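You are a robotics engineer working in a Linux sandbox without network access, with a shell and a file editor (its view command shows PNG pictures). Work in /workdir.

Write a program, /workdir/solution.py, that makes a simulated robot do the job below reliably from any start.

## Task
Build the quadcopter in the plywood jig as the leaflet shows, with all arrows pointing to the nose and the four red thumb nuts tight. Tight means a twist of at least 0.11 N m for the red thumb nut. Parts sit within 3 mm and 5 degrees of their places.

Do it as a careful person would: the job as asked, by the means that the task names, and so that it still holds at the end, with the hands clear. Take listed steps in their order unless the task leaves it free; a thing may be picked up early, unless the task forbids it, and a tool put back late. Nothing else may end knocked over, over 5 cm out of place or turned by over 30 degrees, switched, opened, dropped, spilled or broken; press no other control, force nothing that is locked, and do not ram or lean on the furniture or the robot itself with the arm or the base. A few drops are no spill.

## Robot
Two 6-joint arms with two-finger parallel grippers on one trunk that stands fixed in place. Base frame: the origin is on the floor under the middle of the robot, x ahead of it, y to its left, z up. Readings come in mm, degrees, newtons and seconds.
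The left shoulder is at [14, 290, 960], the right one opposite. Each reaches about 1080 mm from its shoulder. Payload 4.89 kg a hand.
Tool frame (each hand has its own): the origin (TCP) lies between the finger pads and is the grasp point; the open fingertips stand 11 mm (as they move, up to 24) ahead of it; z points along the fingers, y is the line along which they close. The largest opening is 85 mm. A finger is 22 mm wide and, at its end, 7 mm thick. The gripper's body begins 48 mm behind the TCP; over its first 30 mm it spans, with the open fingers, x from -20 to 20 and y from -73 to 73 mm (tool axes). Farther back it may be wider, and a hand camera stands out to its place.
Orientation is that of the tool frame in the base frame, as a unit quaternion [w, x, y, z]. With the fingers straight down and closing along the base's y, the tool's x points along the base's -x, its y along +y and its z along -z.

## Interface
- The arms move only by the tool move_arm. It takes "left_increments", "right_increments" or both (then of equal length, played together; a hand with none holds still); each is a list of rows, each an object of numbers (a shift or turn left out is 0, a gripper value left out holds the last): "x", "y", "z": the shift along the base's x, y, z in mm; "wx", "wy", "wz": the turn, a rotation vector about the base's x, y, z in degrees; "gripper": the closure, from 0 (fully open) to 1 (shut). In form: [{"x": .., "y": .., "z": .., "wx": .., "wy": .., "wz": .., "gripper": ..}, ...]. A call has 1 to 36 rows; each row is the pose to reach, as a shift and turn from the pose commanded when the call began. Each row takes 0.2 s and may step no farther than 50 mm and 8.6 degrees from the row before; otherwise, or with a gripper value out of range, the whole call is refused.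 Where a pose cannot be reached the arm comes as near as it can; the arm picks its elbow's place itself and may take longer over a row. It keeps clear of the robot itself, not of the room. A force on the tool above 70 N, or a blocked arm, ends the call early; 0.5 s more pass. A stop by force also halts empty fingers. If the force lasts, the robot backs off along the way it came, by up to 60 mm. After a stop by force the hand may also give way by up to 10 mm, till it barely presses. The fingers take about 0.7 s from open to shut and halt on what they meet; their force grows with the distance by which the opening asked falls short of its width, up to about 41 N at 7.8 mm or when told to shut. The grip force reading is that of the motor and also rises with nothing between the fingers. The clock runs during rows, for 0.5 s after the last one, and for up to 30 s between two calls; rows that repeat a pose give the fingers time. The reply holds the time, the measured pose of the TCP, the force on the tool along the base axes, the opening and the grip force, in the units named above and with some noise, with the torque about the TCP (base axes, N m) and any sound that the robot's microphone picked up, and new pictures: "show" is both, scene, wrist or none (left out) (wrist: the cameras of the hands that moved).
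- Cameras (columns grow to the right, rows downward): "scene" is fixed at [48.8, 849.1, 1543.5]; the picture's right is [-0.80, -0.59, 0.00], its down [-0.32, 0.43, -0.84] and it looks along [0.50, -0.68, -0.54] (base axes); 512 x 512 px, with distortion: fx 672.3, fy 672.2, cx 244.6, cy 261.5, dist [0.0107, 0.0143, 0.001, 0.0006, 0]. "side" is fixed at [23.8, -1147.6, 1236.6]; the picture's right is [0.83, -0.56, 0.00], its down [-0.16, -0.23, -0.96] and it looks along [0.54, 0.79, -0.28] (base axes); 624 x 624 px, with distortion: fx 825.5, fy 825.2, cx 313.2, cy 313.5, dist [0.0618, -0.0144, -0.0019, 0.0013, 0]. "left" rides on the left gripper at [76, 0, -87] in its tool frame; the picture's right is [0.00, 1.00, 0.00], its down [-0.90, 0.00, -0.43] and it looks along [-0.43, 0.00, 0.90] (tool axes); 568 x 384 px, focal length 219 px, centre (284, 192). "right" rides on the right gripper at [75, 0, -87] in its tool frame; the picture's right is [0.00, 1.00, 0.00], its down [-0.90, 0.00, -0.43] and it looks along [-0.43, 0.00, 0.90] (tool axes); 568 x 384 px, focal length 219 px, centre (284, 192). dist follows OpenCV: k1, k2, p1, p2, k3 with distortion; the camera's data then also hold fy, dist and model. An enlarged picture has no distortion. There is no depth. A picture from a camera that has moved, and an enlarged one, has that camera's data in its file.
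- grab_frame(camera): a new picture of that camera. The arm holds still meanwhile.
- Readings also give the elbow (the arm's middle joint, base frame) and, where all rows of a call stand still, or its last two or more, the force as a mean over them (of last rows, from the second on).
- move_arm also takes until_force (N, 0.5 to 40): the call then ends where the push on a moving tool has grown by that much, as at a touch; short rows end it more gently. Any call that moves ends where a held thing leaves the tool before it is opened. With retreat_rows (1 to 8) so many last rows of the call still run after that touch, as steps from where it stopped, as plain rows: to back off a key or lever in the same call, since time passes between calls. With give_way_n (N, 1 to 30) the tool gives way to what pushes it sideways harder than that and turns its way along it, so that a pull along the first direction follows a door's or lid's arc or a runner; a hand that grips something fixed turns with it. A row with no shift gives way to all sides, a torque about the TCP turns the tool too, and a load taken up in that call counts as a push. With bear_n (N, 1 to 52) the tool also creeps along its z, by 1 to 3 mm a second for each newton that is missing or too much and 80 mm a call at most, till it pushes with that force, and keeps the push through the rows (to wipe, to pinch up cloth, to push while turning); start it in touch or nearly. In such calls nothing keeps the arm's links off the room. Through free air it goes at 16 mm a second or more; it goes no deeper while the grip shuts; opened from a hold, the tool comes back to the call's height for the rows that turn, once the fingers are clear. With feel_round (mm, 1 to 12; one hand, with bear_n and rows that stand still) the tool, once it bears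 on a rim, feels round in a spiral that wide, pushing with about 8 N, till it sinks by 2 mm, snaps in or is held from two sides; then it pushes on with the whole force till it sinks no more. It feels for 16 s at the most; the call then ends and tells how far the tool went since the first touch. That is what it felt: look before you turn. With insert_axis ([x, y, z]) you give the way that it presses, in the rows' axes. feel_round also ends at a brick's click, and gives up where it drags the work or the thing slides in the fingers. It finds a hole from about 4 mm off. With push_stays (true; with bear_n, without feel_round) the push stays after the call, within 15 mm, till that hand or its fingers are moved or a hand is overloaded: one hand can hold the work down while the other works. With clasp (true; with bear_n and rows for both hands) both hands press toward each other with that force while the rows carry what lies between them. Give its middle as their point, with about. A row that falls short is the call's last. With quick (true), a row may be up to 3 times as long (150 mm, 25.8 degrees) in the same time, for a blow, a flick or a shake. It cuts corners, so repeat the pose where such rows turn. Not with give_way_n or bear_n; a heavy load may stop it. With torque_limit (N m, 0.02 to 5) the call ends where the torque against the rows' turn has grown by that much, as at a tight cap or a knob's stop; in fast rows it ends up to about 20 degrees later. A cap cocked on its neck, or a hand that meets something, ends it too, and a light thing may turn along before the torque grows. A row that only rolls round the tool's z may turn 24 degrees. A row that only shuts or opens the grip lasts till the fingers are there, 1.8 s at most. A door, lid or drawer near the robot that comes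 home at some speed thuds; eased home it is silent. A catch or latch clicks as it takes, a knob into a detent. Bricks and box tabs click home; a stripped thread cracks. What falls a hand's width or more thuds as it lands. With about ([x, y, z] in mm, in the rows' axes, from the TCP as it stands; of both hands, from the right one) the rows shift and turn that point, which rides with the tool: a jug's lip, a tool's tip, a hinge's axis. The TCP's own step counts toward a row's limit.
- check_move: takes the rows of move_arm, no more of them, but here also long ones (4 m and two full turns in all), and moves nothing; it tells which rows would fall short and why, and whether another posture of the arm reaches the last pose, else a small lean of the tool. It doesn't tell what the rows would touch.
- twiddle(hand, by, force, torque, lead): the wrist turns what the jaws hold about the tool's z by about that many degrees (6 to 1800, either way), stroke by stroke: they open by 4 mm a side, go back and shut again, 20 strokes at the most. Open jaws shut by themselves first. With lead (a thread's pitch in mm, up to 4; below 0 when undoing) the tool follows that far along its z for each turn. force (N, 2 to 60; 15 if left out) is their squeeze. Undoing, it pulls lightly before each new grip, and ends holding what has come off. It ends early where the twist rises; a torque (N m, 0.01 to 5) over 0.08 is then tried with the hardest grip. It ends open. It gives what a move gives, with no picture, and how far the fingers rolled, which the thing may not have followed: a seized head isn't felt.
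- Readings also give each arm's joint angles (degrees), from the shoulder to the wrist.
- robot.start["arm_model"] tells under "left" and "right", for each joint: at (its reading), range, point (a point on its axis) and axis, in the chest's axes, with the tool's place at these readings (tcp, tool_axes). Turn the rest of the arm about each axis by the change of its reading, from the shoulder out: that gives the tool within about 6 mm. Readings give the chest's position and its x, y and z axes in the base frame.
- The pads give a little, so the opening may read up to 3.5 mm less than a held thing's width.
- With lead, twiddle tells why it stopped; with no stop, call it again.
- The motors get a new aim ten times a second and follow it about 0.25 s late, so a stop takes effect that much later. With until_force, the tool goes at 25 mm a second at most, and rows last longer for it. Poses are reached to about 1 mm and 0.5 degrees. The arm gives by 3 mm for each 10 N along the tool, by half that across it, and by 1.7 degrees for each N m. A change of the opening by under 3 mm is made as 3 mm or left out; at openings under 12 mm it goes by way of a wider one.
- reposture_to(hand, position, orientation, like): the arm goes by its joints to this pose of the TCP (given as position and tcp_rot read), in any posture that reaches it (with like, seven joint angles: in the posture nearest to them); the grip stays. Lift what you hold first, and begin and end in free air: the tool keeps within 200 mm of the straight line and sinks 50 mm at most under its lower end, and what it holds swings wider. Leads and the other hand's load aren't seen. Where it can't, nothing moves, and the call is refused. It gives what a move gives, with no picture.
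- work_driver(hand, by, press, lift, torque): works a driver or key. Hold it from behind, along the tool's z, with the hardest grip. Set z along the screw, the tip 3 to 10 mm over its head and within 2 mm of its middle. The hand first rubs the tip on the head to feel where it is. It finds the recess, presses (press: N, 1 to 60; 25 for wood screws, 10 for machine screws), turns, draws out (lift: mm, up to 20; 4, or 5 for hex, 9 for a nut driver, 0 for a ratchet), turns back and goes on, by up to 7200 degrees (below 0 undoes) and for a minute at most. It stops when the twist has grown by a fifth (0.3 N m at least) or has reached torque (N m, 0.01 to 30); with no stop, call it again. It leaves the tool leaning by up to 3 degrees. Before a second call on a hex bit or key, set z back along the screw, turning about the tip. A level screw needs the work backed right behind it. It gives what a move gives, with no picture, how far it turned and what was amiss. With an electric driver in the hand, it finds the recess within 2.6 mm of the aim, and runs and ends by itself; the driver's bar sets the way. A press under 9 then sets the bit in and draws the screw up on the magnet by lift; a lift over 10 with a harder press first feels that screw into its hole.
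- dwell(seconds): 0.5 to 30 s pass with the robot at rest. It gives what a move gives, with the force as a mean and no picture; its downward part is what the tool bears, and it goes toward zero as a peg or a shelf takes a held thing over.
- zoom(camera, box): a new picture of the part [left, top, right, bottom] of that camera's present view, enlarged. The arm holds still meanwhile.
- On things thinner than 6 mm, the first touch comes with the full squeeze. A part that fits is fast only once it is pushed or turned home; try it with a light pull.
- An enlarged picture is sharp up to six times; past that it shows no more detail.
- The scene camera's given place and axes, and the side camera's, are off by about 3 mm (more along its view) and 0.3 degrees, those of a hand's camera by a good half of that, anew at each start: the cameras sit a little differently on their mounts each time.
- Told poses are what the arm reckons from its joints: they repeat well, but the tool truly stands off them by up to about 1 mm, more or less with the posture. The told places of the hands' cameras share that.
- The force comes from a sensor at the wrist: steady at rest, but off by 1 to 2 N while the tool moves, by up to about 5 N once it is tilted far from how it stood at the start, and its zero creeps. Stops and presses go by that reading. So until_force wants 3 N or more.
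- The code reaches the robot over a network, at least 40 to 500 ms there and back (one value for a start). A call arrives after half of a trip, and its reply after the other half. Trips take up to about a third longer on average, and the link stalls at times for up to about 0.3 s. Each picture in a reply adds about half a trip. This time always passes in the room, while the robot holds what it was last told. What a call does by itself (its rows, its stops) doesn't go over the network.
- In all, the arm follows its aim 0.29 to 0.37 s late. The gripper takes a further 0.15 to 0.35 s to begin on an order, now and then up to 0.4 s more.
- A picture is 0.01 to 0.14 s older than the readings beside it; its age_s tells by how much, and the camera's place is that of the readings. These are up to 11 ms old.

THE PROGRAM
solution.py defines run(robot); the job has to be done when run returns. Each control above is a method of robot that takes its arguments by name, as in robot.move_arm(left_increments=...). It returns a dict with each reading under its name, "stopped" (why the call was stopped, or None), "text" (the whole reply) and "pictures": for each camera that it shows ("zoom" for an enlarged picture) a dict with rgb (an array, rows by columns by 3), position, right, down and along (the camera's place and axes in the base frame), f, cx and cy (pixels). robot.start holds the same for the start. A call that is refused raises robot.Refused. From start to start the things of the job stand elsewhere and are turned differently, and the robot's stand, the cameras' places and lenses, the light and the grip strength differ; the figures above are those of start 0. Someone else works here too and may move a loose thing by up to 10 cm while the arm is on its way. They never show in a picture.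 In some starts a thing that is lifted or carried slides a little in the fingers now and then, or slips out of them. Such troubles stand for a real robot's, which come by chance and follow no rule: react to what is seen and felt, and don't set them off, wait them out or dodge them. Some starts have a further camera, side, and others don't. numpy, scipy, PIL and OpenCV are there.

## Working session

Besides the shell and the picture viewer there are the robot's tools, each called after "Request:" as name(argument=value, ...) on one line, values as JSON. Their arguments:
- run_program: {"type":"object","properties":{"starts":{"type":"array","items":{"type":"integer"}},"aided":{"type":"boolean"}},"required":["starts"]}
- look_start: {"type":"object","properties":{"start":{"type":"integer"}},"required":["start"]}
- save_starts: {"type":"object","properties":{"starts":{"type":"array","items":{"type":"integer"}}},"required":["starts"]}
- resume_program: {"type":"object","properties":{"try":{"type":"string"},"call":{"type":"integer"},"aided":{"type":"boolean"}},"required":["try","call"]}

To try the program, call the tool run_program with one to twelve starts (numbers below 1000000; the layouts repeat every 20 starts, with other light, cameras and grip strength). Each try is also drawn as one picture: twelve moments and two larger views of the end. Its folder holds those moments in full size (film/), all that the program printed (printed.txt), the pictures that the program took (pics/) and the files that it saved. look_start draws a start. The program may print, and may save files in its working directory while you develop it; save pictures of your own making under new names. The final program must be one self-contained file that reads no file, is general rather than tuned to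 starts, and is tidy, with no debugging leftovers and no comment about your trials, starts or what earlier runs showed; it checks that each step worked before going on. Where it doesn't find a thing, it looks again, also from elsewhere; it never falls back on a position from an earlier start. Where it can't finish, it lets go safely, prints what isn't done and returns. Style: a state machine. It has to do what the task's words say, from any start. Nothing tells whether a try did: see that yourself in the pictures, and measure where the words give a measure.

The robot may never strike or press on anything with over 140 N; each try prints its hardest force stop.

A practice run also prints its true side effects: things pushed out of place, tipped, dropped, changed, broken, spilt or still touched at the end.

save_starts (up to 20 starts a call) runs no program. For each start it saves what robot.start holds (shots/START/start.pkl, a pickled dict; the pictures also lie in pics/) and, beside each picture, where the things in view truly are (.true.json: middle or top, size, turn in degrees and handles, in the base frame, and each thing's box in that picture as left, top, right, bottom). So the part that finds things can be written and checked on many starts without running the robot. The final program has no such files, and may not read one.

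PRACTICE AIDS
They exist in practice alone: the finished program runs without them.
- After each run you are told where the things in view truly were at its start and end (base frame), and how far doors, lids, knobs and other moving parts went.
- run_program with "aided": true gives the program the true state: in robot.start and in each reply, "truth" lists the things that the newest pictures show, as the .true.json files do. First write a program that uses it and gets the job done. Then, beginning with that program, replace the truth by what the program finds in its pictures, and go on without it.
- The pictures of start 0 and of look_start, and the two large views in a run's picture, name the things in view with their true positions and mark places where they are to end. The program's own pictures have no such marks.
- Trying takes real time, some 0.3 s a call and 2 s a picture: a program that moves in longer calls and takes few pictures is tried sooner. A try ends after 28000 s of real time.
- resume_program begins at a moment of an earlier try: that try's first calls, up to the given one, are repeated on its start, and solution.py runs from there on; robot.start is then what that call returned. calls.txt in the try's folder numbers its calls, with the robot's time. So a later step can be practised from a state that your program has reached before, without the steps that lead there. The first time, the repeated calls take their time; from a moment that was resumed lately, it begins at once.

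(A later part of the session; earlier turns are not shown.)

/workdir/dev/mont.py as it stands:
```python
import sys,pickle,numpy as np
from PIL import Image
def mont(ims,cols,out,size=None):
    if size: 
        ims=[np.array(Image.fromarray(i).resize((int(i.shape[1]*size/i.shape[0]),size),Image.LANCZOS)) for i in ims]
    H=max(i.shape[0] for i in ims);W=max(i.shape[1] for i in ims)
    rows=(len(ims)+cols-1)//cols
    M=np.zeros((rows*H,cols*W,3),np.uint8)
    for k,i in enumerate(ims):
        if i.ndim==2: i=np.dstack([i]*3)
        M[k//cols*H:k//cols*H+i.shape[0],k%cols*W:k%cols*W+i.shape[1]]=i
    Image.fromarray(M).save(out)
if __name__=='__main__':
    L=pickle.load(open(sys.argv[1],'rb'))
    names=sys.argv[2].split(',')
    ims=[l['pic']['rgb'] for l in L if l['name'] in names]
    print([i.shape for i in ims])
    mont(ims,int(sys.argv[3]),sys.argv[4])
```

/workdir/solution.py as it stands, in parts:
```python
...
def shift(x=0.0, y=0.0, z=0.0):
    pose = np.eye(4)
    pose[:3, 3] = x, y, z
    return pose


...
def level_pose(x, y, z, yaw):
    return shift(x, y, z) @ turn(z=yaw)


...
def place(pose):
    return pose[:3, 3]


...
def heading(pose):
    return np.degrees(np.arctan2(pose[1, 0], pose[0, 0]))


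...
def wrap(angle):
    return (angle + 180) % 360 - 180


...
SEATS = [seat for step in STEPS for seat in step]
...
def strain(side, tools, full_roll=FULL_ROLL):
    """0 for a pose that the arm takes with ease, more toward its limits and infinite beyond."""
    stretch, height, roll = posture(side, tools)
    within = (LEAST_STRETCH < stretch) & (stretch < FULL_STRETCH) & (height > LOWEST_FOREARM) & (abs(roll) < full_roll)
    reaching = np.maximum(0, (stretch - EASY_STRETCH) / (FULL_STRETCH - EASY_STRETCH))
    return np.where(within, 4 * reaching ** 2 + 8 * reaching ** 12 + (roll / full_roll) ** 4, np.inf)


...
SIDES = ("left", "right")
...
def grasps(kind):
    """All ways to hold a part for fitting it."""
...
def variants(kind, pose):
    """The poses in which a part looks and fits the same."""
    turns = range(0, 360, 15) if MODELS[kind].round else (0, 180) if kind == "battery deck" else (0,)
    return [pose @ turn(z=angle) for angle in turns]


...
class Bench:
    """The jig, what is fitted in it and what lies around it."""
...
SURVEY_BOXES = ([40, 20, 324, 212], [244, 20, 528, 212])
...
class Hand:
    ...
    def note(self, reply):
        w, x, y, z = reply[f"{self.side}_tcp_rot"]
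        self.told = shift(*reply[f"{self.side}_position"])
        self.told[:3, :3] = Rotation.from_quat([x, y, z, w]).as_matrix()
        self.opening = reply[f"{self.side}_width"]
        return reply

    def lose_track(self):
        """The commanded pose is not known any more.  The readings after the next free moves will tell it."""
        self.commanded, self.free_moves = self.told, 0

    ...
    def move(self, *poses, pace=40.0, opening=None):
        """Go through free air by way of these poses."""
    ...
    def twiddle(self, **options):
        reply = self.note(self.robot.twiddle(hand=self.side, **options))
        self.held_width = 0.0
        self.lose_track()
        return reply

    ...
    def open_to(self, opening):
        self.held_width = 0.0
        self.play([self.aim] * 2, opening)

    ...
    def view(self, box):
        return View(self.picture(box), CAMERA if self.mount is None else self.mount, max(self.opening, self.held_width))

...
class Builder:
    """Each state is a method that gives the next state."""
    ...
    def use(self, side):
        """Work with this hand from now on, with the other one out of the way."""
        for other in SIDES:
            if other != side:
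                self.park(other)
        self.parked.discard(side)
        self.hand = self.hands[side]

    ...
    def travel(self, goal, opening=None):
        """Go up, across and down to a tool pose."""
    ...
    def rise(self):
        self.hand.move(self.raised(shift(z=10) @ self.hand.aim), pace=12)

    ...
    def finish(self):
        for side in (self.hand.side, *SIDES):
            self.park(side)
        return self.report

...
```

```bash
cd /workdir && python - <<'E'
s=open('dev/final_028.py').read()
s+='''

def run(robot):
    b = Builder(robot); b.bench = Bench(level_pose(785, -20, 752, 180)); b.bench.fitted = list(SEATS); b.parked = set(SIDES)
    for h in b.hands.values(): h.view(SURVEY_BOXES[0])
    b.use("right"); h = b.hand; K = "right_increments"
    g = next(g for g in grasps("thumb nut") if not g.tilt)
    for n, seat in enumerate(SEATS[-4:]):
        goals = [shift(z=1) @ v @ g.pose for v in variants("thumb nut", b.bench.plate @ seat.pose)]
        t = min(goals, key=lambda t: strain("right", t))
        b.travel(shift(z=25) @ t, 25); h.move(t, pace=4); h.move(t, pace=4)
        print("NUT", place(t).round())
        if n < 2:
            for tq in (0.125, 0.17):
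                r = h.twiddle(by=360, force=20, torque=tq, lead=0.7)
                print("  twiddle", tq, r["stopped"], r["fingers rolled"])
        else:
            h.note(robot.move_arm(**{K: [{"gripper": 1}] * 6}))
            r = h.note(robot.dwell(seconds=1)); z0 = r["right_ft_torque"][2]; y0 = heading(h.told)
            for lim in (0.11, 0.14, 0.18):
                r = h.note(robot.move_arm(**{K: [{"wz": -3.0 * k} for k in range(1, 9)]}, torque_limit=lim))
                print("  limit", lim, r["stopped"], "turned", round(wrap(heading(h.told) - y0), 1), "torque", round(r["right_ft_torque"][2] - z0, 3))
        h.lose_track(); h.open_to(25); b.rise()
    b.finish()
'''
open('dev/probe2.py','w').write(s)
E
cp dev/probe2.py solution.py
```

```text
(no output)
```

Request:
resume_program(try="028_start120", call=384)

```text
start 120: the program ran to its end; ended at 1485 s after 37 calls; force stops 0; side effects: none; picture: runs/030_start120/film.png
truly, at the start (base frame, mm): stud plate middle [845.0, -192.0, 774.0], turned -151.0 degrees; orange motor arm middle [700.0, 227.0, 771.0], turned -88.0 degrees; orange motor arm middle [667.0, 59.0, 767.0], turned 172.0 degrees; blue motor arm middle [633.0, 241.0, 761.0], turned -104.0 degrees; blue motor arm middle [894.0, 227.0, 771.0], turned -92.0 degrees; battery deck middle [875.0, -373.0, 756.0], turned -88.0 degrees; speed controller middle [691.0, -236.0, 745.0], turned -89.0 degrees; flight controller middle [721.0, -306.0, 744.0], turned 162.0 degrees; camera pod middle [624.0, -204.0, 752.0], turned -12.0 degrees; video transmitter middle [644.0, -318.0, 756.0], turned -90.0 degrees; frame spacer middle [718.0, -410.0, 755.0], turned 69.0 degrees; frame spacer middle [645.0, -369.0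, 755.0], turned -53.0 degrees; frame spacer middle [759.0, -406.0, 755.0], turned -166.0 degrees; frame spacer middle [603.0, -368.0, 755.0], turned -63.0 degrees; red thumb nut middle [611.0, -57.0, 746.0], turned -90.0 degrees; red thumb nut middle [623.0, -261.0, 746.0], turned -68.0 degrees
truly, at the end (base frame, mm): stud plate middle [785.0, -20.0, 784.0], turned -90.0 degrees; orange motor arm middle [722.0, -84.0, 778.0], turned -134.0 degrees; orange motor arm middle [721.0, 44.0, 778.0], turned 135.0 degrees; blue motor arm middle [849.0, -84.0, 778.0], turned -45.0 degrees; blue motor arm middle [849.0, 45.0, 778.0], turned 46.0 degrees; battery deck middle [785.0, -20.0, 801.0], turned -90.0 degrees; speed controller middle [790.0, -19.0, 774.0], turned -90.0 degrees; flight controller middle [785.0, -19.0, 784.0], turned -90.0 degrees; camera pod middle [716.0, -20.0, 775.0], turned -90.0 degrees; video transmitter middle [864.0, -19.0, 779.0], turned -89.0 degrees; frame spacer middle [817.0, -51.0, 784.0], turned 38.0 degrees; frame spacer middle [817.0, 12.0, 784.0], turned 31.0 degrees; frame spacer middle [753.0, 12.0, 784.0], turned 155.0 degrees; frame spacer middle [753.0, -52.0, 784.0], turned -3.0 degrees; red thumb nut middle [753.0, 12.0, 807.0], turned -105.0 degrees; red thumb nut middle [817.0, 12.0, 807.0], turned -68.0 degrees
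NUT [753. -52. 830.]
  twiddle 0.125 the twist at the wrist rose to the torque asked for 1.0
  twiddle 0.17 the twist at the wrist rose to the torque asked for 1.0
NUT [817. -52. 830.]
  twiddle 0.125 the twist at the wrist rose to the torque asked for 1.0
  twiddle 0.17 the twist at the wrist rose to the torque asked for 1.0
NUT [817.  12. 830.]
  limit 0.11 stopped in row 2 (right hand): the torque grew by the amount asked; the commanded pose is now the measured one turned -0.6 torque -0.13
  limit 0.14 stopped in row 3 (right hand): the torque grew by the amount asked; the commanded pose is now the measured one turned -4.7 torque -0.15
  limit 0.18 stopped in row 3 (right hand): the torque grew by the amount asked; the commanded pose is now the measured one turned -9.0 torque -0.13
NUT [753.  12. 830.]
  limit 0.11 stopped in row 2 (right hand): the torque grew by the amount asked; the commanded pose is now the measured one turned -0.6 torque -0.14
  limit 0.14 stopped in row 2 (right hand): the torque grew by the amount asked; the commanded pose is now the measured one turned -1.3 torque -0.15
  limit 0.18 stopped in row 3 (right hand): the torque grew by the amount asked; the commanded pose is now the measured one turned -4.0 torque -0.17
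```

```bash
cd /workdir && cp dev/final_028.py solution.py && md5sum solution.py && python -m pyflakes solution.py 2>/dev/null; grep -c "def run(robot)" solution.py; grep -n "open(\|print(\|truth\|imwrite\|pickle" solution.py; ls dev
```

```text
5eeff43804aa65029d98f1957dfa43fe  solution.py
1
2220:            print(f"Stopped because {self.trouble or 'the arm is blocked'}.  Not fitted:",
2223:            print("The quadcopter is built and its four thumb nuts are tight.")
around.py
b
b_old
cal1.npy
cal2.pkl
cal8.pkl
colours.pkl
core.py
dbg.sh
det.pkl
e1.py
e2.py
e3.py
e4.py
ed.py
epi.py
epi2.py
epis.py
exp_collect.py
exp_drop.py
exp_nutdrop.py
exp_recover.py
exp_torque.py
final_025.py
final_028.py
footer.py
geo.py
gripX.pkl
jigs.pkl
lg.py
mk.sh
mont.py
mounts.pkl
mv.py
nutends.pkl
nuts.py
pieces.py
plan.py
poses.pkl
probe1.py
probe2.py
reg.py
rewrap.py
round.pkl
show.sh
src_019
src_020
src_021
src_022
src_023
src_024
src_025
src_028
st.py
sum.sh
t1.py
t10.py
t11.py
t12.py
t13.py
t14.py
t15.py
t16.py
t17.py
t18.py
t19.py
t2.py
t20.py
t21.py
t22.py
t23.py
t24.py
t25.py
t26.py
t27.py
t28.py
t29.py
t3.py
t30.py
t31.py
t32.py
t33.py
t34.py
t35.py
t36.py
t37.py
t38.py
t39.py
t4.py
t40.py
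t41.py
t42.py
t43.py
t44.py
t45.py
t46.py
t47.py
t48.py
t49.py
t5.py
t50.py
t51.py
t52.py
t53.py
t54.py
t55.py
t56.py
t57.py
t58.py
t59.py
t6.py
t60.py
t61.py
t62.py
t63.py
t64.py
t65.py
t66.py
t67.py
t68.py
t69.py
t7.py
t70.py
t71.py
t72.py
t73.py
t74.py
t75.py
t76.py
t77.py
t78.py
t79.py
t8.py
t80.py
t81.py
t82.py
t83.py
t84.py
t85.py
t86.py
t87.py
t88.py
t9.py
tune.py
xlib.py
```

Request:
run_program(starts=[130,131,132,133,134,135,136,137,138,139])

```text
start 130: the program ran to its end; ended at 1332 s after 400 calls; force stops 0; side effects: none; picture: runs/031_start130/film.png
truly, at the start (base frame, mm): stud plate middle [745.0, -20.0, 776.0], turned -31.0 degrees; orange motor arm middle [676.0, 257.0, 769.0], turned 86.0 degrees; orange motor arm middle [829.0, 327.0, 771.0], turned -91.0 degrees; blue motor arm middle [616.0, 305.0, 761.0], turned -92.0 degrees; blue motor arm middle [894.0, 327.0, 771.0], turned -92.0 degrees; battery deck middle [887.0, -253.0, 756.0], turned -89.0 degrees; speed controller middle [710.0, -134.0, 745.0], turned 144.0 degrees; flight controller middle [616.0, -135.0, 745.0], turned -62.0 degrees; camera pod middle [749.0, -225.0, 752.0], turned -68.0 degrees; video transmitter middle [725.0, -301.0, 756.0], turned -74.0 degrees; frame spacer middle [807.0, -341.0, 755.0], turned 64.0 degrees; frame spacer middle [618.0, 101.0, 755.0], turned 145.0 degrees; frame spacer middle [784.0, -293.0, 755.0], turned 121.0 degrees; frame spacer middle [627.0, -31.0, 755.0], turned -71.0 degrees; red thumb nut middle [661.0, -256.0, 746.0], turned 130.0 degrees; red thumb nut middle [651.0, -337.0, 746.0], turned -115.0 degrees
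truly, at the end (base frame, mm): stud plate middle [785.0, 80.0, 784.0], turned -90.0 degrees; orange motor arm middle [721.0, 144.0, 778.0], turned 134.0 degrees; orange motor arm middle [720.0, 16.0, 778.0], turned -135.0 degrees; blue motor arm middle [848.0, 16.0, 778.0], turned -45.0 degrees; blue motor arm middle [849.0, 144.0, 778.0], turned 45.0 degrees; battery deck middle [784.0, 80.0, 801.0], turned -90.0 degrees; speed controller middle [790.0, 80.0, 774.0], turned -91.0 degrees; flight controller middle [784.0, 80.0, 784.0], turned -91.0 degrees; camera pod middle [716.0, 81.0, 775.0], turned -90.0 degrees; video transmitter middle [863.0, 80.0, 779.0], turned -91.0 degrees; frame spacer middle [753.0, 112.0, 784.0], turned 24.0 degrees; frame spacer middle [816.0, 48.0, 784.0], turned 110.0 degrees; frame spacer middle [752.0, 48.0, 784.0], turned 157.0 degrees; frame spacer middle [817.0, 112.0, 784.0], turned 2.0 degrees; red thumb nut middle [817.0, 112.0, 807.0], turned 134.0 degrees; red thumb nut middle [753.0, 112.0, 807.0], turned -61.0 degrees
The quadcopter is built and its four thumb nuts are tight.

start 131: the program ran to its end; ended at 1434 s after 424 calls; force stops 0; side effects: none; picture: runs/031_start131/film.png
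truly, at the start (base frame, mm): stud plate middle [789.0, -29.0, 778.0], turned -111.0 degrees; orange motor arm middle [700.0, 327.0, 769.0], turned 82.0 degrees; orange motor arm middle [829.0, 377.0, 771.0], turned -91.0 degrees; blue motor arm middle [625.0, 412.0, 761.0], turned -94.0 degrees; blue motor arm middle [894.0, 377.0, 771.0], turned -92.0 degrees; battery deck middle [867.0, -202.0, 756.0], turned -90.0 degrees; speed controller middle [737.0, -67.0, 745.0], turned -91.0 degrees; flight controller middle [988.0, -160.0, 745.0], turned 92.0 degrees; camera pod middle [711.0, -140.0, 752.0], turned -151.0 degrees; video transmitter middle [624.0, -200.0, 756.0], turned 76.0 degrees; frame spacer middle [622.0, 111.0, 755.0], turned 26.0 degrees; frame spacer middle [678.0, -53.0, 755.0], turned 71.0 degrees; frame spacer middle [625.0, 77.0, 755.0], turned -125.0 degrees; frame spacer middle [636.0, -21.0, 755.0], turned -99.0 degrees; red thumb nut middle [622.0, 228.0, 746.0], turned 64.0 degrees; red thumb nut middle [733.0, -214.0, 746.0], turned -71.0 degrees
truly, at the end (base frame, mm): stud plate middle [785.0, 130.0, 784.0], turned -90.0 degrees; orange motor arm middle [722.0, 194.0, 778.0], turned 135.0 degrees; orange motor arm middle [721.0, 67.0, 778.0], turned -135.0 degrees; blue motor arm middle [850.0, 193.0, 778.0], turned 44.0 degrees; blue motor arm middle [850.0, 66.0, 778.0], turned -45.0 degrees; battery deck middle [785.0, 130.0, 801.0], turned -91.0 degrees; speed controller middle [791.0, 130.0, 774.0], turned -90.0 degrees; flight controller middle [786.0, 130.0, 784.0], turned -90.0 degrees; camera pod middle [717.0, 131.0, 775.0], turned -91.0 degrees; video transmitter middle [864.0, 130.0, 779.0], turned -90.0 degrees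; frame spacer middle [754.0, 163.0, 784.0], turned 37.0 degrees; frame spacer middle [817.0, 98.0, 784.0], turned 58.0 degrees; frame spacer middle [753.0, 98.0, 784.0], turned -50.0 degrees; frame spacer middle [818.0, 162.0, 784.0], turned -56.0 degrees; red thumb nut middle [817.0, 162.0, 807.0], turned 34.0 degrees; red thumb nut middle [753.0, 162.0, 807.0], turned -25.0 degrees
The quadcopter is built and its four thumb nuts are tight.

start 132: the program ran to its end; ended at 1355 s after 404 calls; force stops 0; side effects: none; picture: runs/031_start132/film.png
truly, at the start (base frame, mm): stud plate middle [913.0, -237.0, 778.0], turned -90.0 degrees; orange motor arm middle [699.0, 101.0, 767.0], turned 101.0 degrees; orange motor arm middle [879.0, 227.0, 771.0], turned -91.0 degrees; blue motor arm middle [718.0, 318.0, 771.0], turned -78.0 degrees; blue motor arm middle [944.0, 227.0, 771.0], turned -92.0 degrees; battery deck middle [913.0, -353.0, 756.0], turned -90.0 degrees; speed controller middle [783.0, -193.0, 745.0], turned -89.0 degrees; flight controller middle [770.0, -369.0, 744.0], turned -44.0 degrees; camera pod middle [691.0, -241.0, 752.0], turned 165.0 degrees; video transmitter middle [813.0, -455.0, 756.0], turned 126.0 degrees; frame spacer middle [889.0, -167.0, 755.0], turned -88.0 degrees; frame spacer middle [655.0, -197.0, 755.0], turned -8.0 degrees; frame spacer middle [677.0, -20.0, 755.0], turned -134.0 degrees; frame spacer middle [674.0, -82.0, 755.0], turned -130.0 degrees; red thumb nut middle [700.0, -391.0, 746.0], turned 82.0 degrees; red thumb nut middle [1098.0, -217.0, 746.0], turned 172.0 degrees
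truly, at the end (base frame, mm): stud plate middle [835.0, -20.0, 784.0], turned -90.0 degrees; orange motor arm middle [770.0, 43.0, 778.0], turned 135.0 degrees; orange motor arm middle [771.0, -85.0, 778.0], turned -134.0 degrees; blue motor arm middle [898.0, 44.0, 778.0], turned 45.0 degrees; blue motor arm middle [899.0, -84.0, 778.0], turned -45.0 degrees; battery deck middle [835.0, -20.0, 801.0], turned -90.0 degrees; speed controller middle [840.0, -20.0, 774.0], turned -89.0 degrees; flight controller middle [835.0, -20.0, 784.0], turned -89.0 degrees; camera pod middle [766.0, -21.0, 775.0], turned -90.0 degrees; video transmitter middle [913.0, -20.0, 779.0], turned -89.0 degrees; frame spacer middle [867.0, 12.0, 784.0], turned -132.0 degrees; frame spacer middle [803.0, -52.0, 784.0], turned 36.0 degrees; frame spacer middle [803.0, 12.0, 784.0], turned 160.0 degrees; frame spacer middle [867.0, -52.0, 784.0], turned 170.0 degrees; red thumb nut middle [803.0, -52.0, 807.0], turned 155.0 degrees; red thumb nut middle [867.0, 12.0, 807.0], turned 4.0 degrees
The quadcopter is built and its four thumb nuts are tight.

start 133: the program ran to its end; ended at 1450 s after 390 calls; force stops 0; side effects: none; picture: runs/031_start133/film.png
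truly, at the start (base frame, mm): stud plate middle [851.0, 143.0, 776.0], turned 89.0 degrees; orange motor arm middle [648.0, 269.0, 766.0], turned 103.0 degrees; orange motor arm middle [829.0, 327.0, 771.0], turned -91.0 degrees; blue motor arm middle [742.0, 363.0, 771.0], turned -65.0 degrees; blue motor arm middle [896.0, 281.0, 769.0], turned 87.0 degrees; battery deck middle [863.0, -253.0, 756.0], turned -90.0 degrees; speed controller middle [723.0, -139.0, 745.0], turned -45.0 degrees; flight controller middle [1000.0, -135.0, 744.0], turned 174.0 degrees; camera pod middle [752.0, -360.0, 752.0], turned 44.0 degrees; video transmitter middle [723.0, -290.0, 756.0], turned -100.0 degrees; frame spacer middle [843.0, -66.0, 755.0], turned -48.0 degrees; frame spacer middle [618.0, 90.0, 755.0], turned 178.0 degrees; frame spacer middle [630.0, -178.0, 755.0], turned 150.0 degrees; frame spacer middle [627.0, -336.0, 755.0], turned 110.0 degrees; red thumb nut middle [648.0, -73.0, 746.0], turned -20.0 degrees; red thumb nut middle [698.0, -355.0, 746.0], turned -11.0 degrees
truly, at the end (base frame, mm): stud plate middle [785.0, 80.0, 784.0], turned -90.0 degrees; orange motor arm middle [720.0, 144.0, 778.0], turned 135.0 degrees; orange motor arm middle [721.0, 15.0, 778.0], turned -134.0 degrees; blue motor arm middle [850.0, 16.0, 778.0], turned -44.0 degrees; blue motor arm middle [849.0, 144.0, 778.0], turned 46.0 degrees; battery deck middle [785.0, 80.0, 801.0], turned -90.0 degrees; speed controller middle [790.0, 80.0, 774.0], turned -90.0 degrees; flight controller middle [785.0, 80.0, 784.0], turned -90.0 degrees; camera pod middle [716.0, 79.0, 775.0], turned -90.0 degrees; video transmitter middle [863.0, 81.0, 779.0], turned -89.0 degrees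; frame spacer middle [817.0, 48.0, 784.0], turned 178.0 degrees; frame spacer middle [817.0, 112.0, 784.0], turned -112.0 degrees; frame spacer middle [753.0, 112.0, 784.0], turned 94.0 degrees; frame spacer middle [753.0, 48.0, 784.0], turned 158.0 degrees; red thumb nut middle [753.0, 48.0, 807.0], turned -36.0 degrees; red thumb nut middle [753.0, 112.0, 807.0], turned 2.0 degrees
The quadcopter is built and its four thumb nuts are tight.

start 134: the program ran to its end; ended at 1525 s after 457 calls; force stops 0; side effects: none; picture: runs/031_start134/film.png
truly, at the start (base frame, mm): stud plate middle [824.0, -131.0, 778.0], turned -92.0 degrees; orange motor arm middle [633.0, 365.0, 761.0], turned -94.0 degrees; orange motor arm middle [829.0, 327.0, 771.0], turned -91.0 degrees; blue motor arm middle [765.0, 327.0, 771.0], turned -89.0 degrees; blue motor arm middle [894.0, 327.0, 771.0], turned -92.0 degrees; battery deck middle [894.0, -250.0, 756.0], turned -91.0 degrees; speed controller middle [735.0, -98.0, 745.0], turned -107.0 degrees; flight controller middle [635.0, -183.0, 745.0], turned -29.0 degrees; camera pod middle [748.0, -330.0, 752.0], turned -164.0 degrees; video transmitter middle [758.0, -271.0, 756.0], turned -81.0 degrees; frame spacer middle [639.0, -118.0, 755.0], turned -152.0 degrees; frame spacer middle [673.0, -82.0, 755.0], turned 114.0 degrees; frame spacer middle [614.0, -246.0, 755.0], turned -2.0 degrees; frame spacer middle [639.0, -333.0, 755.0], turned 1.0 degrees; red thumb nut middle [620.0, -81.0, 746.0], turned -171.0 degrees; red thumb nut middle [636.0, 116.0, 746.0], turned 99.0 degrees
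truly, at the end (base frame, mm): stud plate middle [785.0, 80.0, 784.0], turned -90.0 degrees; orange motor arm middle [721.0, 144.0, 778.0], turned 135.0 degrees; orange motor arm middle [720.0, 16.0, 778.0], turned -135.0 degrees; blue motor arm middle [849.0, 144.0, 778.0], turned 45.0 degrees; blue motor arm middle [848.0, 16.0, 778.0], turned -45.0 degrees; battery deck middle [785.0, 80.0, 801.0], turned -91.0 degrees; speed controller middle [790.0, 80.0, 774.0], turned -90.0 degrees; flight controller middle [784.0, 80.0, 784.0], turned -90.0 degrees; camera pod middle [716.0, 80.0, 775.0], turned -90.0 degrees; video transmitter middle [863.0, 79.0, 779.0], turned -91.0 degrees; frame spacer middle [753.0, 112.0, 784.0], turned 158.0 degrees; frame spacer middle [752.0, 48.0, 784.0], turned 112.0 degrees; frame spacer middle [816.0, 48.0, 784.0], turned -3.0 degrees; frame spacer middle [817.0, 111.0, 784.0], turned 122.0 degrees; red thumb nut middle [817.0, 112.0, 807.0], turned -126.0 degrees; red thumb nut middle [817.0, 48.0, 807.0], turned 149.0 degrees
The quadcopter is built and its four thumb nuts are tight.

start 135: the program ran to its end; ended at 1490 s after 436 calls; force stops 0; side effects: none; picture: runs/031_start135/film.png
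truly, at the start (base frame, mm): stud plate middle [649.0, -2.0, 774.0], turned 123.0 degrees; orange motor arm middle [778.0, 438.0, 767.0], turned -122.0 degrees; orange motor arm middle [913.0, 346.0, 771.0], turned -134.0 degrees; blue motor arm middle [869.0, 427.0, 771.0], turned 69.0 degrees; blue motor arm middle [960.0, 302.0, 771.0], turned -135.0 degrees; battery deck middle [537.0, -117.0, 756.0], turned -135.0 degrees; speed controller middle [556.0, 69.0, 745.0], turned -141.0 degrees; flight controller middle [504.0, 30.0, 745.0], turned -135.0 degrees; camera pod middle [454.0, -33.0, 752.0], turned -142.0 degrees; video transmitter middle [390.0, -52.0, 756.0], turned 45.0 degrees; frame spacer middle [511.0, 119.0, 755.0], turned 66.0 degrees; frame spacer middle [517.0, 229.0, 755.0], turned -23.0 degrees; frame spacer middle [705.0, -132.0, 755.0], turned -109.0 degrees; frame spacer middle [346.0, 3.0, 755.0], turned -16.0 degrees; red thumb nut middle [590.0, 255.0, 746.0], turned 60.0 degrees; red thumb nut middle [486.0, 169.0, 746.0], turned -61.0 degrees
truly, at the end (base frame, mm): stud plate middle [718.0, 173.0, 784.0], turned -135.0 degrees; orange motor arm middle [627.0, 175.0, 778.0], turned 179.0 degrees; orange motor arm middle [718.0, 264.0, 778.0], turned 90.0 degrees; blue motor arm middle [808.0, 173.0, 778.0], turned -1.0 degrees; blue motor arm middle [717.0, 83.0, 778.0], turned -91.0 degrees; battery deck middle [717.0, 173.0, 801.0], turned -136.0 degrees; speed controller middle [721.0, 170.0, 774.0], turned -135.0 degrees; flight controller middle [718.0, 173.0, 784.0], turned -135.0 degrees; camera pod middle [670.0, 222.0, 775.0], turned -135.0 degrees; video transmitter middle [773.0, 117.0, 779.0], turned -136.0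 degrees; frame spacer middle [763.0, 173.0, 784.0], turned 95.0 degrees; frame spacer middle [717.0, 128.0, 784.0], turned -113.0 degrees; frame spacer middle [672.0, 174.0, 784.0], turned -80.0 degrees; frame spacer middle [718.0, 219.0, 784.0], turned -69.0 degrees; red thumb nut middle [672.0, 174.0, 807.0], turned 106.0 degrees; red thumb nut middle [718.0, 219.0, 807.0], turned -14.0 degrees
The quadcopter is built and its four thumb nuts are tight.

start 136: the program ran to its end; ended at 1371 s after 402 calls; force stops 0; side effects: none; picture: runs/031_start136/film.png
truly, at the start (base frame, mm): stud plate middle [804.0, -163.0, 778.0], turned -144.0 degrees; orange motor arm middle [692.0, 291.0, 771.0], turned -84.0 degrees; orange motor arm middle [821.0, 300.0, 771.0], turned -87.0 degrees; blue motor arm middle [757.0, 296.0, 771.0], turned -85.0 degrees; blue motor arm middle [887.0, 304.0, 771.0], turned -88.0 degrees; battery deck middle [863.0, -303.0, 756.0], turned -90.0 degrees; speed controller middle [721.0, -204.0, 745.0], turned -70.0 degrees; flight controller middle [619.0, -32.0, 744.0], turned 123.0 degrees; camera pod middle [662.0, -307.0, 752.0], turned -154.0 degrees; video transmitter middle [781.0, -390.0, 756.0], turned 93.0 degrees; frame spacer middle [706.0, -334.0, 755.0], turned 1.0 degrees; frame spacer middle [966.0, -280.0, 755.0], turned 135.0 degrees; frame spacer middle [629.0, 93.0, 755.0], turned 174.0 degrees; frame spacer middle [617.0, 50.0, 755.0], turned -38.0 degrees; red thumb nut middle [609.0, 136.0, 746.0], turned -118.0 degrees; red thumb nut middle [645.0, -156.0, 746.0], turned 141.0 degrees
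truly, at the end (base frame, mm): stud plate middle [785.0, 30.0, 784.0], turned -90.0 degrees; orange motor arm middle [720.0, 94.0, 778.0], turned 135.0 degrees; orange motor arm middle [721.0, -35.0, 778.0], turned -134.0 degrees; blue motor arm middle [848.0, 95.0, 778.0], turned 46.0 degrees; blue motor arm middle [849.0, -34.0, 778.0], turned -45.0 degrees; battery deck middle [785.0, 30.0, 801.0], turned -90.0 degrees; speed controller middle [790.0, 30.0, 774.0], turned -89.0 degrees; flight controller middle [785.0, 30.0, 784.0], turned -89.0 degrees; camera pod middle [716.0, 29.0, 775.0], turned -90.0 degrees; video transmitter middle [864.0, 30.0, 779.0], turned -90.0 degrees; frame spacer middle [753.0, -2.0, 784.0], turned 47.0 degrees; frame spacer middle [817.0, 62.0, 784.0], turned 159.0 degrees; frame spacer middle [817.0, -2.0, 784.0], turned 100.0 degrees; frame spacer middle [753.0, 62.0, 784.0], turned -114.0 degrees; red thumb nut middle [817.0, 62.0, 807.0], turned -105.0 degrees; red thumb nut middle [753.0, -2.0, 807.0], turned 168.0 degrees
The quadcopter is built and its four thumb nuts are tight.

start 137: the program ran to its end; ended at 1460 s after 405 calls; force stops 0; side effects: none; picture: runs/031_start137/film.png
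truly, at the start (base frame, mm): stud plate middle [852.0, -170.0, 777.0], turned 165.0 degrees; orange motor arm middle [684.0, 184.0, 769.0], turned 112.0 degrees; orange motor arm middle [829.0, 277.0, 771.0], turned -91.0 degrees; blue motor arm middle [765.0, 277.0, 771.0], turned -89.0 degrees; blue motor arm middle [902.0, 261.0, 771.0], turned -98.0 degrees; battery deck middle [882.0, -309.0, 756.0], turned -83.0 degrees; speed controller middle [681.0, -138.0, 745.0], turned -47.0 degrees; flight controller middle [637.0, -233.0, 744.0], turned 157.0 degrees; camera pod middle [730.0, -226.0, 752.0], turned -62.0 degrees; video transmitter middle [727.0, -364.0, 756.0], turned 12.0 degrees; frame spacer middle [922.0, 92.0, 755.0], turned 83.0 degrees; frame spacer middle [842.0, -395.0, 755.0], turned 146.0 degrees; frame spacer middle [724.0, -294.0, 755.0], turned 28.0 degrees; frame spacer middle [749.0, -161.0, 755.0], turned -117.0 degrees; red thumb nut middle [633.0, -355.0, 746.0], turned -151.0 degrees; red thumb nut middle [905.0, -394.0, 746.0], turned 152.0 degrees
truly, at the end (base frame, mm): stud plate middle [785.0, 30.0, 784.0], turned -90.0 degrees; orange motor arm middle [722.0, 94.0, 778.0], turned 135.0 degrees; orange motor arm middle [721.0, -34.0, 778.0], turned -135.0 degrees; blue motor arm middle [850.0, 94.0, 778.0], turned 45.0 degrees; blue motor arm middle [849.0, -34.0, 778.0], turned -45.0 degrees; battery deck middle [785.0, 30.0, 801.0], turned -90.0 degrees; speed controller middle [791.0, 30.0, 774.0], turned -90.0 degrees; flight controller middle [786.0, 30.0, 784.0], turned -90.0 degrees; camera pod middle [717.0, 30.0, 775.0], turned -90.0 degrees; video transmitter middle [864.0, 29.0, 779.0], turned -90.0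 degrees; frame spacer middle [817.0, 61.0, 784.0], turned 112.0 degrees; frame spacer middle [753.0, -2.0, 784.0], turned -168.0 degrees; frame spacer middle [817.0, -2.0, 784.0], turned -23.0 degrees; frame spacer middle [754.0, 62.0, 784.0], turned -175.0 degrees; red thumb nut middle [753.0, -2.0, 807.0], turned -101.0 degrees; red thumb nut middle [817.0, -2.0, 807.0], turned 174.0 degrees
The quadcopter is built and its four thumb nuts are tight.

start 138: the program ran to its end; ended at 1600 s after 466 calls; force stops 0; side effects: none; picture: runs/031_start138/film.png
truly, at the start (base frame, mm): stud plate middle [752.0, -19.0, 776.0], turned -177.0 degrees; orange motor arm middle [646.0, 280.0, 762.0], turned -71.0 degrees; orange motor arm middle [813.0, 332.0, 771.0], turned -88.0 degrees; blue motor arm middle [748.0, 329.0, 771.0], turned -86.0 degrees; blue motor arm middle [878.0, 335.0, 771.0], turned -89.0 degrees; battery deck middle [874.0, -292.0, 756.0], turned -88.0 degrees; speed controller middle [658.0, -148.0, 745.0], turned -141.0 degrees; flight controller middle [617.0, 126.0, 745.0], turned -154.0 degrees; camera pod middle [741.0, -229.0, 752.0], turned 2.0 degrees; video transmitter middle [743.0, -293.0, 756.0], turned -80.0 degrees; frame spacer middle [730.0, -163.0, 755.0], turned -68.0 degrees; frame spacer middle [631.0, -233.0, 755.0], turned 150.0 degrees; frame spacer middle [663.0, -222.0, 755.0], turned -57.0 degrees; frame spacer middle [648.0, -1.0, 755.0], turned 87.0 degrees; red thumb nut middle [887.0, -84.0, 746.0], turned -60.0 degrees; red thumb nut middle [649.0, -87.0, 746.0], turned 85.0 degrees
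truly, at the end (base frame, mm): stud plate middle [785.0, 80.0, 784.0], turned -90.0 degrees; orange motor arm middle [721.0, 144.0, 778.0], turned 135.0 degrees; orange motor arm middle [720.0, 16.0, 778.0], turned -136.0 degrees; blue motor arm middle [848.0, 15.0, 778.0], turned -46.0 degrees; blue motor arm middle [849.0, 144.0, 778.0], turned 45.0 degrees; battery deck middle [785.0, 80.0, 801.0], turned -90.0 degrees; speed controller middle [790.0, 80.0, 774.0], turned -90.0 degrees; flight controller middle [785.0, 80.0, 784.0], turned -90.0 degrees; camera pod middle [716.0, 80.0, 775.0], turned -90.0 degrees; video transmitter middle [863.0, 80.0, 779.0], turned -90.0 degrees; frame spacer middle [816.0, 48.0, 784.0], turned -82.0 degrees; frame spacer middle [753.0, 112.0, 784.0], turned 135.0 degrees; frame spacer middle [753.0, 48.0, 784.0], turned 30.0 degrees; frame spacer middle [817.0, 112.0, 784.0], turned 160.0 degrees; red thumb nut middle [752.0, 48.0, 807.0], turned -60.0 degrees; red thumb nut middle [816.0, 48.0, 807.0], turned 99.0 degrees
The quadcopter is built and its four thumb nuts are tight.

start 139: the program ran to its end; ended at 1561 s after 430 calls; force stops 0; side effects: none; picture: runs/031_start139/film.png
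truly, at the start (base frame, mm): stud plate middle [841.0, 12.0, 776.0], turned -108.0 degrees; orange motor arm middle [666.0, 276.0, 761.0], turned -87.0 degrees; orange motor arm middle [879.0, 327.0, 771.0], turned -91.0 degrees; blue motor arm middle [781.0, 400.0, 771.0], turned -43.0 degrees; blue motor arm middle [944.0, 327.0, 771.0], turned -92.0 degrees; battery deck middle [922.0, -263.0, 756.0], turned -87.0 degrees; speed controller middle [743.0, -100.0, 745.0], turned -70.0 degrees; flight controller middle [751.0, -178.0, 745.0], turned -70.0 degrees; camera pod middle [662.0, -25.0, 752.0], turned -136.0 degrees; video transmitter middle [727.0, -292.0, 756.0], turned -128.0 degrees; frame spacer middle [681.0, -108.0, 755.0], turned 112.0 degrees; frame spacer middle [667.0, 124.0, 755.0], turned 30.0 degrees; frame spacer middle [845.0, -343.0, 755.0], turned -117.0 degrees; frame spacer middle [803.0, -229.0, 755.0], turned -153.0 degrees; red thumb nut middle [1036.0, -101.0, 746.0], turned 0.0 degrees; red thumb nut middle [799.0, -275.0, 746.0], turned -117.0 degrees
truly, at the end (base frame, mm): stud plate middle [835.0, 80.0, 784.0], turned -90.0 degrees; orange motor arm middle [770.0, 16.0, 778.0], turned -135.0 degrees; orange motor arm middle [771.0, 144.0, 778.0], turned 135.0 degrees; blue motor arm middle [899.0, 144.0, 778.0], turned 45.0 degrees; blue motor arm middle [899.0, 16.0, 778.0], turned -45.0 degrees; battery deck middle [834.0, 80.0, 801.0], turned -90.0 degrees; speed controller middle [840.0, 80.0, 774.0], turned -90.0 degrees; flight controller middle [835.0, 80.0, 784.0], turned -90.0 degrees; camera pod middle [767.0, 80.0, 775.0], turned -90.0 degrees; video transmitter middle [914.0, 80.0, 779.0], turned -90.0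 degrees; frame spacer middle [802.0, 112.0, 784.0], turned 99.0 degrees; frame spacer middle [803.0, 49.0, 784.0], turned 87.0 degrees; frame spacer middle [867.0, 112.0, 784.0], turned -69.0 degrees; frame spacer middle [866.0, 48.0, 784.0], turned -175.0 degrees; red thumb nut middle [867.0, 112.0, 807.0], turned 33.0 degrees; red thumb nut middle [803.0, 112.0, 807.0], turned -58.0 degrees
The quadcopter is built and its four thumb nuts are tight.
```

```bash
cd /workdir && for f in nuts.py epi.py epi2.py epis.py; do echo "=== $f"; cat dev/$f; done; for d in runs/031_*; do echo $d $(grep -c twiddle $d/calls.txt) $(ls $d/pics | wc -l); done; ls runs/031_start130/pics | head
```

```text
=== nuts.py
# nuts.py BATCH : the close-up after each nut's last twiddle, one row for each start
import sys,glob,re,numpy as np,cv2
from PIL import Image
from mont import mont
ims=[]
for d in sorted(glob.glob(f'/workdir/runs/{sys.argv[1]}_start*')):
    calls=[l.split()[-1] for l in open(d+'/calls.txt') if re.match(r'\s*\d+ ',l)]
    pics=sorted(glob.glob(d+'/pics/*_zoom.png'),key=lambda p:int(p.split('/')[-1].split('_')[0]))
    zooms=[i for i,c in enumerate(calls) if c=='zoom']; assert len(zooms)==len(pics),(len(zooms),len(pics))
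    ks=[k for k,i in enumerate(zooms) if k and 'twiddle' in calls[zooms[k-1]:i]]
    ends=[sum(1 for j in range(zooms[k-1],zooms[k]-1) if calls[j]==calls[j+1]=='twiddle') for k in ks]
    print(d.split('/')[-1],len(ks),'tightenings; with a final twist:',ends)
    for k in ks[-4:]:
        im=(255*(np.array(Image.open(pics[k]).convert('RGB'))/255.)**.75).astype(np.uint8); im=cv2.resize(im,(227,154),interpolation=cv2.INTER_AREA)
        cv2.putText(im,d.split('start')[-1],(3,14),0,.5,(255,255,0),1); ims.append(im)
mont(ims,8,'/workdir/v/a.png')
=== epi.py
import sys,re,glob
# one line for each part whose fitting was not plain
for d in sorted(glob.glob(f'/workdir/runs/{sys.argv[1]}*')):
    print('---',d.split('/')[-1]); ev=[]; kind=''; c0=0
    def flush(end):
        global ev
        if any(e not in('take','fit') for e in ev) or ev.count('take')>1:
            out=[]
            for e in ev:
                if out and out[-1][0]==e: out[-1][1]+=1
                else: out.append([e,1])
            print(f' {c0}-{end} {kind}:',' '.join(e+(f'*{n}' if n>1 else '') for e,n in out)[:int(sys.argv[2]) if sys.argv[2:] else 420])
        ev=[]
    try: lines=open(d+'/debug.txt').read().split('\n')
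    except Exception: continue
    last=''; stuck=False
    for l in lines:
        m=re.match(r'\[ *(\d+) +\d+\] (.*)',l)
        if not m:
            if 'Error' in l: print('  ',l[:200])
            continue
        n,t=int(m[1]),m[2].strip()
        if t.startswith('=='):
            if last=='judge' and not stuck: flush(n)
            if not ev: kind=t[3:].split(' to')[0]; c0=n
            k=t[3:].split(' to')[0]
            ev.append(('' if k==kind else '('+k.split()[0]+')')+('pinch'+re.search(r'lean (\S+)',t)[1] if 'Pinch' in t else 'relay' if 'spot' in t else 'take'))
        elif t.startswith('INJECT'): ev.append('INJ'); inj=n
        elif t=='recover' and ev[-1:]!=['INJ']: ev.append('SLIP')
        elif t.startswith('identify'): ev.append('id-' if 'None' in t else 'id'+t.split()[1][1:]+'/'+re.search(r'lean (\d+)',t)[1])
        elif t.startswith('SKIPPING'): ev.append('SKIP:'+t[-22:]); flush(n)
        elif t.startswith(('END','TIME')): flush(n); print('  ',t[:70])
        elif t.startswith('fit#') and ' check ' in t: stuck=float(t.split('[')[2].split(']')[0].split()[2])>2.8; ev+=['HIGH'] if stuck else []
        elif t.split()[0] in('search_nearby','search_again','put_back','back_off','give_up','REFUSED'): ev.append(t.split()[0].replace('search_',''))
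        elif t.startswith('width') and last=='grasp': pass
        if t in('judge','grasp','lift','align','insert','release','check','search_fallen','recover','tighten') or t.startswith('=='):
            if last=='grasp' and t!='lift': ev.insert(len(ev)-t.startswith('=='),'MISS')
            if last=='insert' and t=='align': ev.append('REALIGN')
            if last=='check' and t=='search_fallen': ev.append('GONE')
            last=t
=== epi2.py
import sys,glob,cv2,numpy as np
# one row for each RUN:call : the 3 zooms before the scan, its 2 zooms and 1 after
tiles=[]
for a in sys.argv[2:]:
    run,c0=a.split(':'); c0=int(c0); d=glob.glob(f'runs/0[23]?_start{run}')[-1]
    calls=[l.split() for l in open(d+'/calls.txt') if l.strip()]
    zs=sorted(glob.glob(d+'/pics/*_zoom.png')); zc=[int(c[0]) for c in calls if c[3]=='zoom']; k=zc.index(c0)
    for j in range(k-3,k+4):
        im=cv2.resize(cv2.imread(zs[j]),(270,183),interpolation=cv2.INTER_AREA); im=(255*(im/255.)**.8).astype(np.uint8)
        for col,w in (((0,0,0),3),((255,255,255),1)): cv2.putText(im,f'{run}:{zc[j]}',(4,16),0,0.5,col,w)
        tiles.append(im)
cv2.imwrite(sys.argv[1],np.vstack([np.hstack(tiles[i:i+7]) for i in range(0,len(tiles),7)]))
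=== epis.py
import json,glob,sys,os,re
import numpy as np
for d in sorted(glob.glob('runs/02[56]_start*')):
    calls=[l.split() for l in open(d+'/calls.txt') if l.strip()]
    n=len(calls)
    zs=sorted(glob.glob(d+'/pics/*_zoom.json'))
    zc=[int(c[0]) for c in calls if c[3]=='zoom']
    assert len(zs)==len(zc),(len(zs),len(zc))
    sv=[]
    for f,c in zip(zs,zc):
        j=json.load(open(f))
        if abs(j['f']-438)<4 and (round(j['cx']),round(j['cy'])) in KEYS if False else abs(j['f']-438.7)<3:
            sv.append((c,os.path.basename(f)[:3],j['position'],j['cx'],j['cy']))
    late=[s for s in sv if s[0]>36]
    tw=[int(c[0]) for c in calls if c[3]=='twiddle']
    print(d,n,'T',calls[-1][1],'late survey',[(s[0],s[1],round(s[3]),round(s[4])) for s in late][:14],'twiddles',len(tw))
runs/031_start130 13 346
runs/031_start131 14 360
runs/031_start132 13 350
runs/031_start133 13 336
runs/031_start134 13 400
runs/031_start135 12 380
runs/031_start136 12 352
runs/031_start137 13 352
runs/031_start138 13 402
runs/031_start139 14 362
000_left.json
000_left.png
000_right.json
000_right.png
000_scene.json
000_scene.png
000_side.json
000_side.png
003_zoom.json
003_zoom.png
```

```bash
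cd /workdir && (cd dev && python nuts.py 031) && sed 's/02\[56\]_start/031_start/; s/\[:14\]/[:30]/' dev/epis.py > dev/epis31.py && python dev/epis31.py
```

```text
031_start130 4 tightenings; with a final twist: [1, 1, 1, 1]
031_start131 4 tightenings; with a final twist: [1, 1, 1, 1]
031_start132 4 tightenings; with a final twist: [1, 1, 1, 1]
031_start133 4 tightenings; with a final twist: [1, 1, 1, 1]
031_start134 4 tightenings; with a final twist: [1, 1, 1, 1]
031_start135 4 tightenings; with a final twist: [1, 1, 1, 1]
031_start136 4 tightenings; with a final twist: [1, 1, 1, 1]
031_start137 4 tightenings; with a final twist: [1, 1, 1, 1]
031_start138 4 tightenings; with a final twist: [1, 1, 1, 1]
031_start139 4 tightenings; with a final twist: [1, 1, 1, 1]
runs/031_start130 400 T 1331.6 late survey [(189, '221', 292, 386)] twiddles 13
runs/031_start131 424 T 1433.8 late survey [(152, '181', 488, 344), (153, '182', 80, 344), (166, '197', 488, 344), (167, '198', 80, 344), (185, '218', 286, 249), (243, '280', 292, 187)] twiddles 14
runs/031_start132 404 T 1354.5 late survey [(53, '064', 488, 344), (54, '065', 80, 344), (214, '248', 278, 164), (232, '267', 292, 164)] twiddles 13
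runs/031_start133 390 T 1450.2 late survey [(135, '163', 282, 290), (190, '224', 294, 386)] twiddles 13
runs/031_start134 457 T 1524.7 late survey [(264, '303', 488, 344), (265, '304', 80, 344), (279, '319', 488, 344), (280, '320', 80, 344), (294, '335', 488, 344), (295, '336', 80, 344), (330, '373', 488, 344), (331, '374', 80, 344)] twiddles 13
runs/031_start135 436 T 1489.4 late survey [(41, '050', 488, 344), (42, '051', 80, 344), (115, '139', 488, 344), (116, '140', 80, 344), (404, '453', 488, 344), (405, '454', 80, 344)] twiddles 12
runs/031_start136 402 T 1371.0 late survey [(128, '155', 488, 344), (129, '156', 80, 344), (140, '168', 280, 292), (227, '264', 277, 194), (298, '340', 283, 252)] twiddles 12
runs/031_start137 405 T 1459.4 late survey [(136, '164', 283, 294), (152, '181', 488, 344), (153, '182', 80, 344), (175, '207', 488, 344), (176, '208', 80, 344), (205, '239', 288, 386), (225, '261', 277, 163), (243, '280', 292, 158)] twiddles 13
runs/031_start138 466 T 1600.2 late survey [(117, '142', 488, 344), (118, '143', 80, 344), (189, '221', 488, 344), (190, '222', 80, 344), (201, '234', 488, 344), (202, '235', 80, 344), (240, '277', 488, 344), (241, '278', 80, 344)] twiddles 13
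runs/031_start139 430 T 1560.5 late survey [(155, '184', 283, 243), (234, '271', 290, 159), (253, '291', 278, 163), (306, '347', 284, 288)] twiddles 14
```

View /workdir/v/a.png

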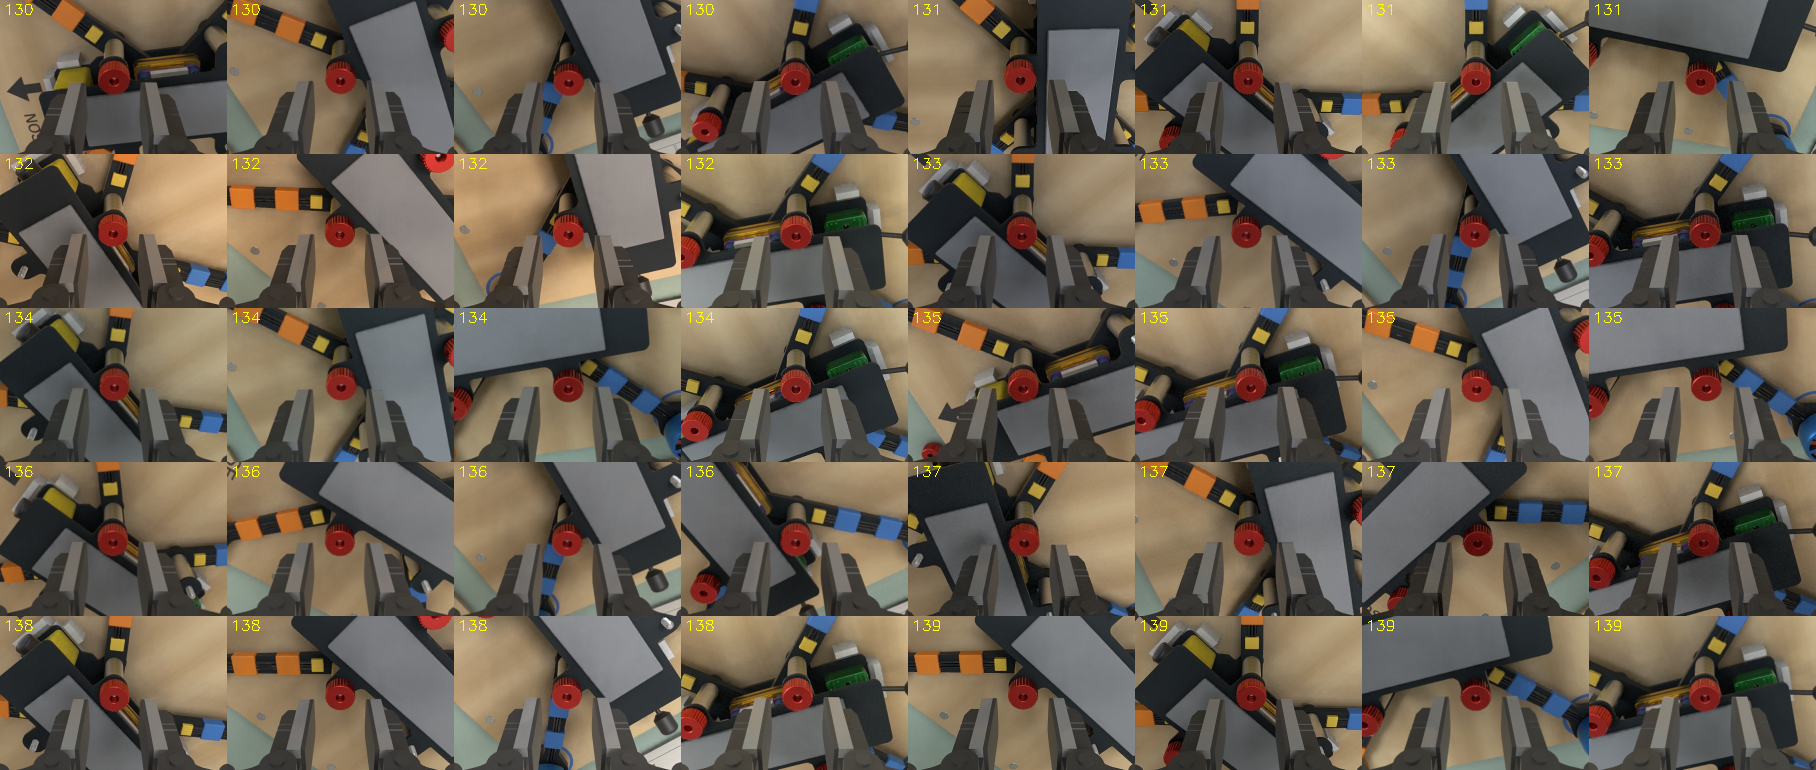

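```bash
cd /workdir && python dev/epi2.py v/e1.png 131:152 131:166 132:53 134:264 134:279 134:294 134:330 135:41 && python dev/epi2.py v/e2.png 135:115 135:404 136:128 137:152 137:175 138:117 138:189 138:201 138:240
```

```text
(no output)
```

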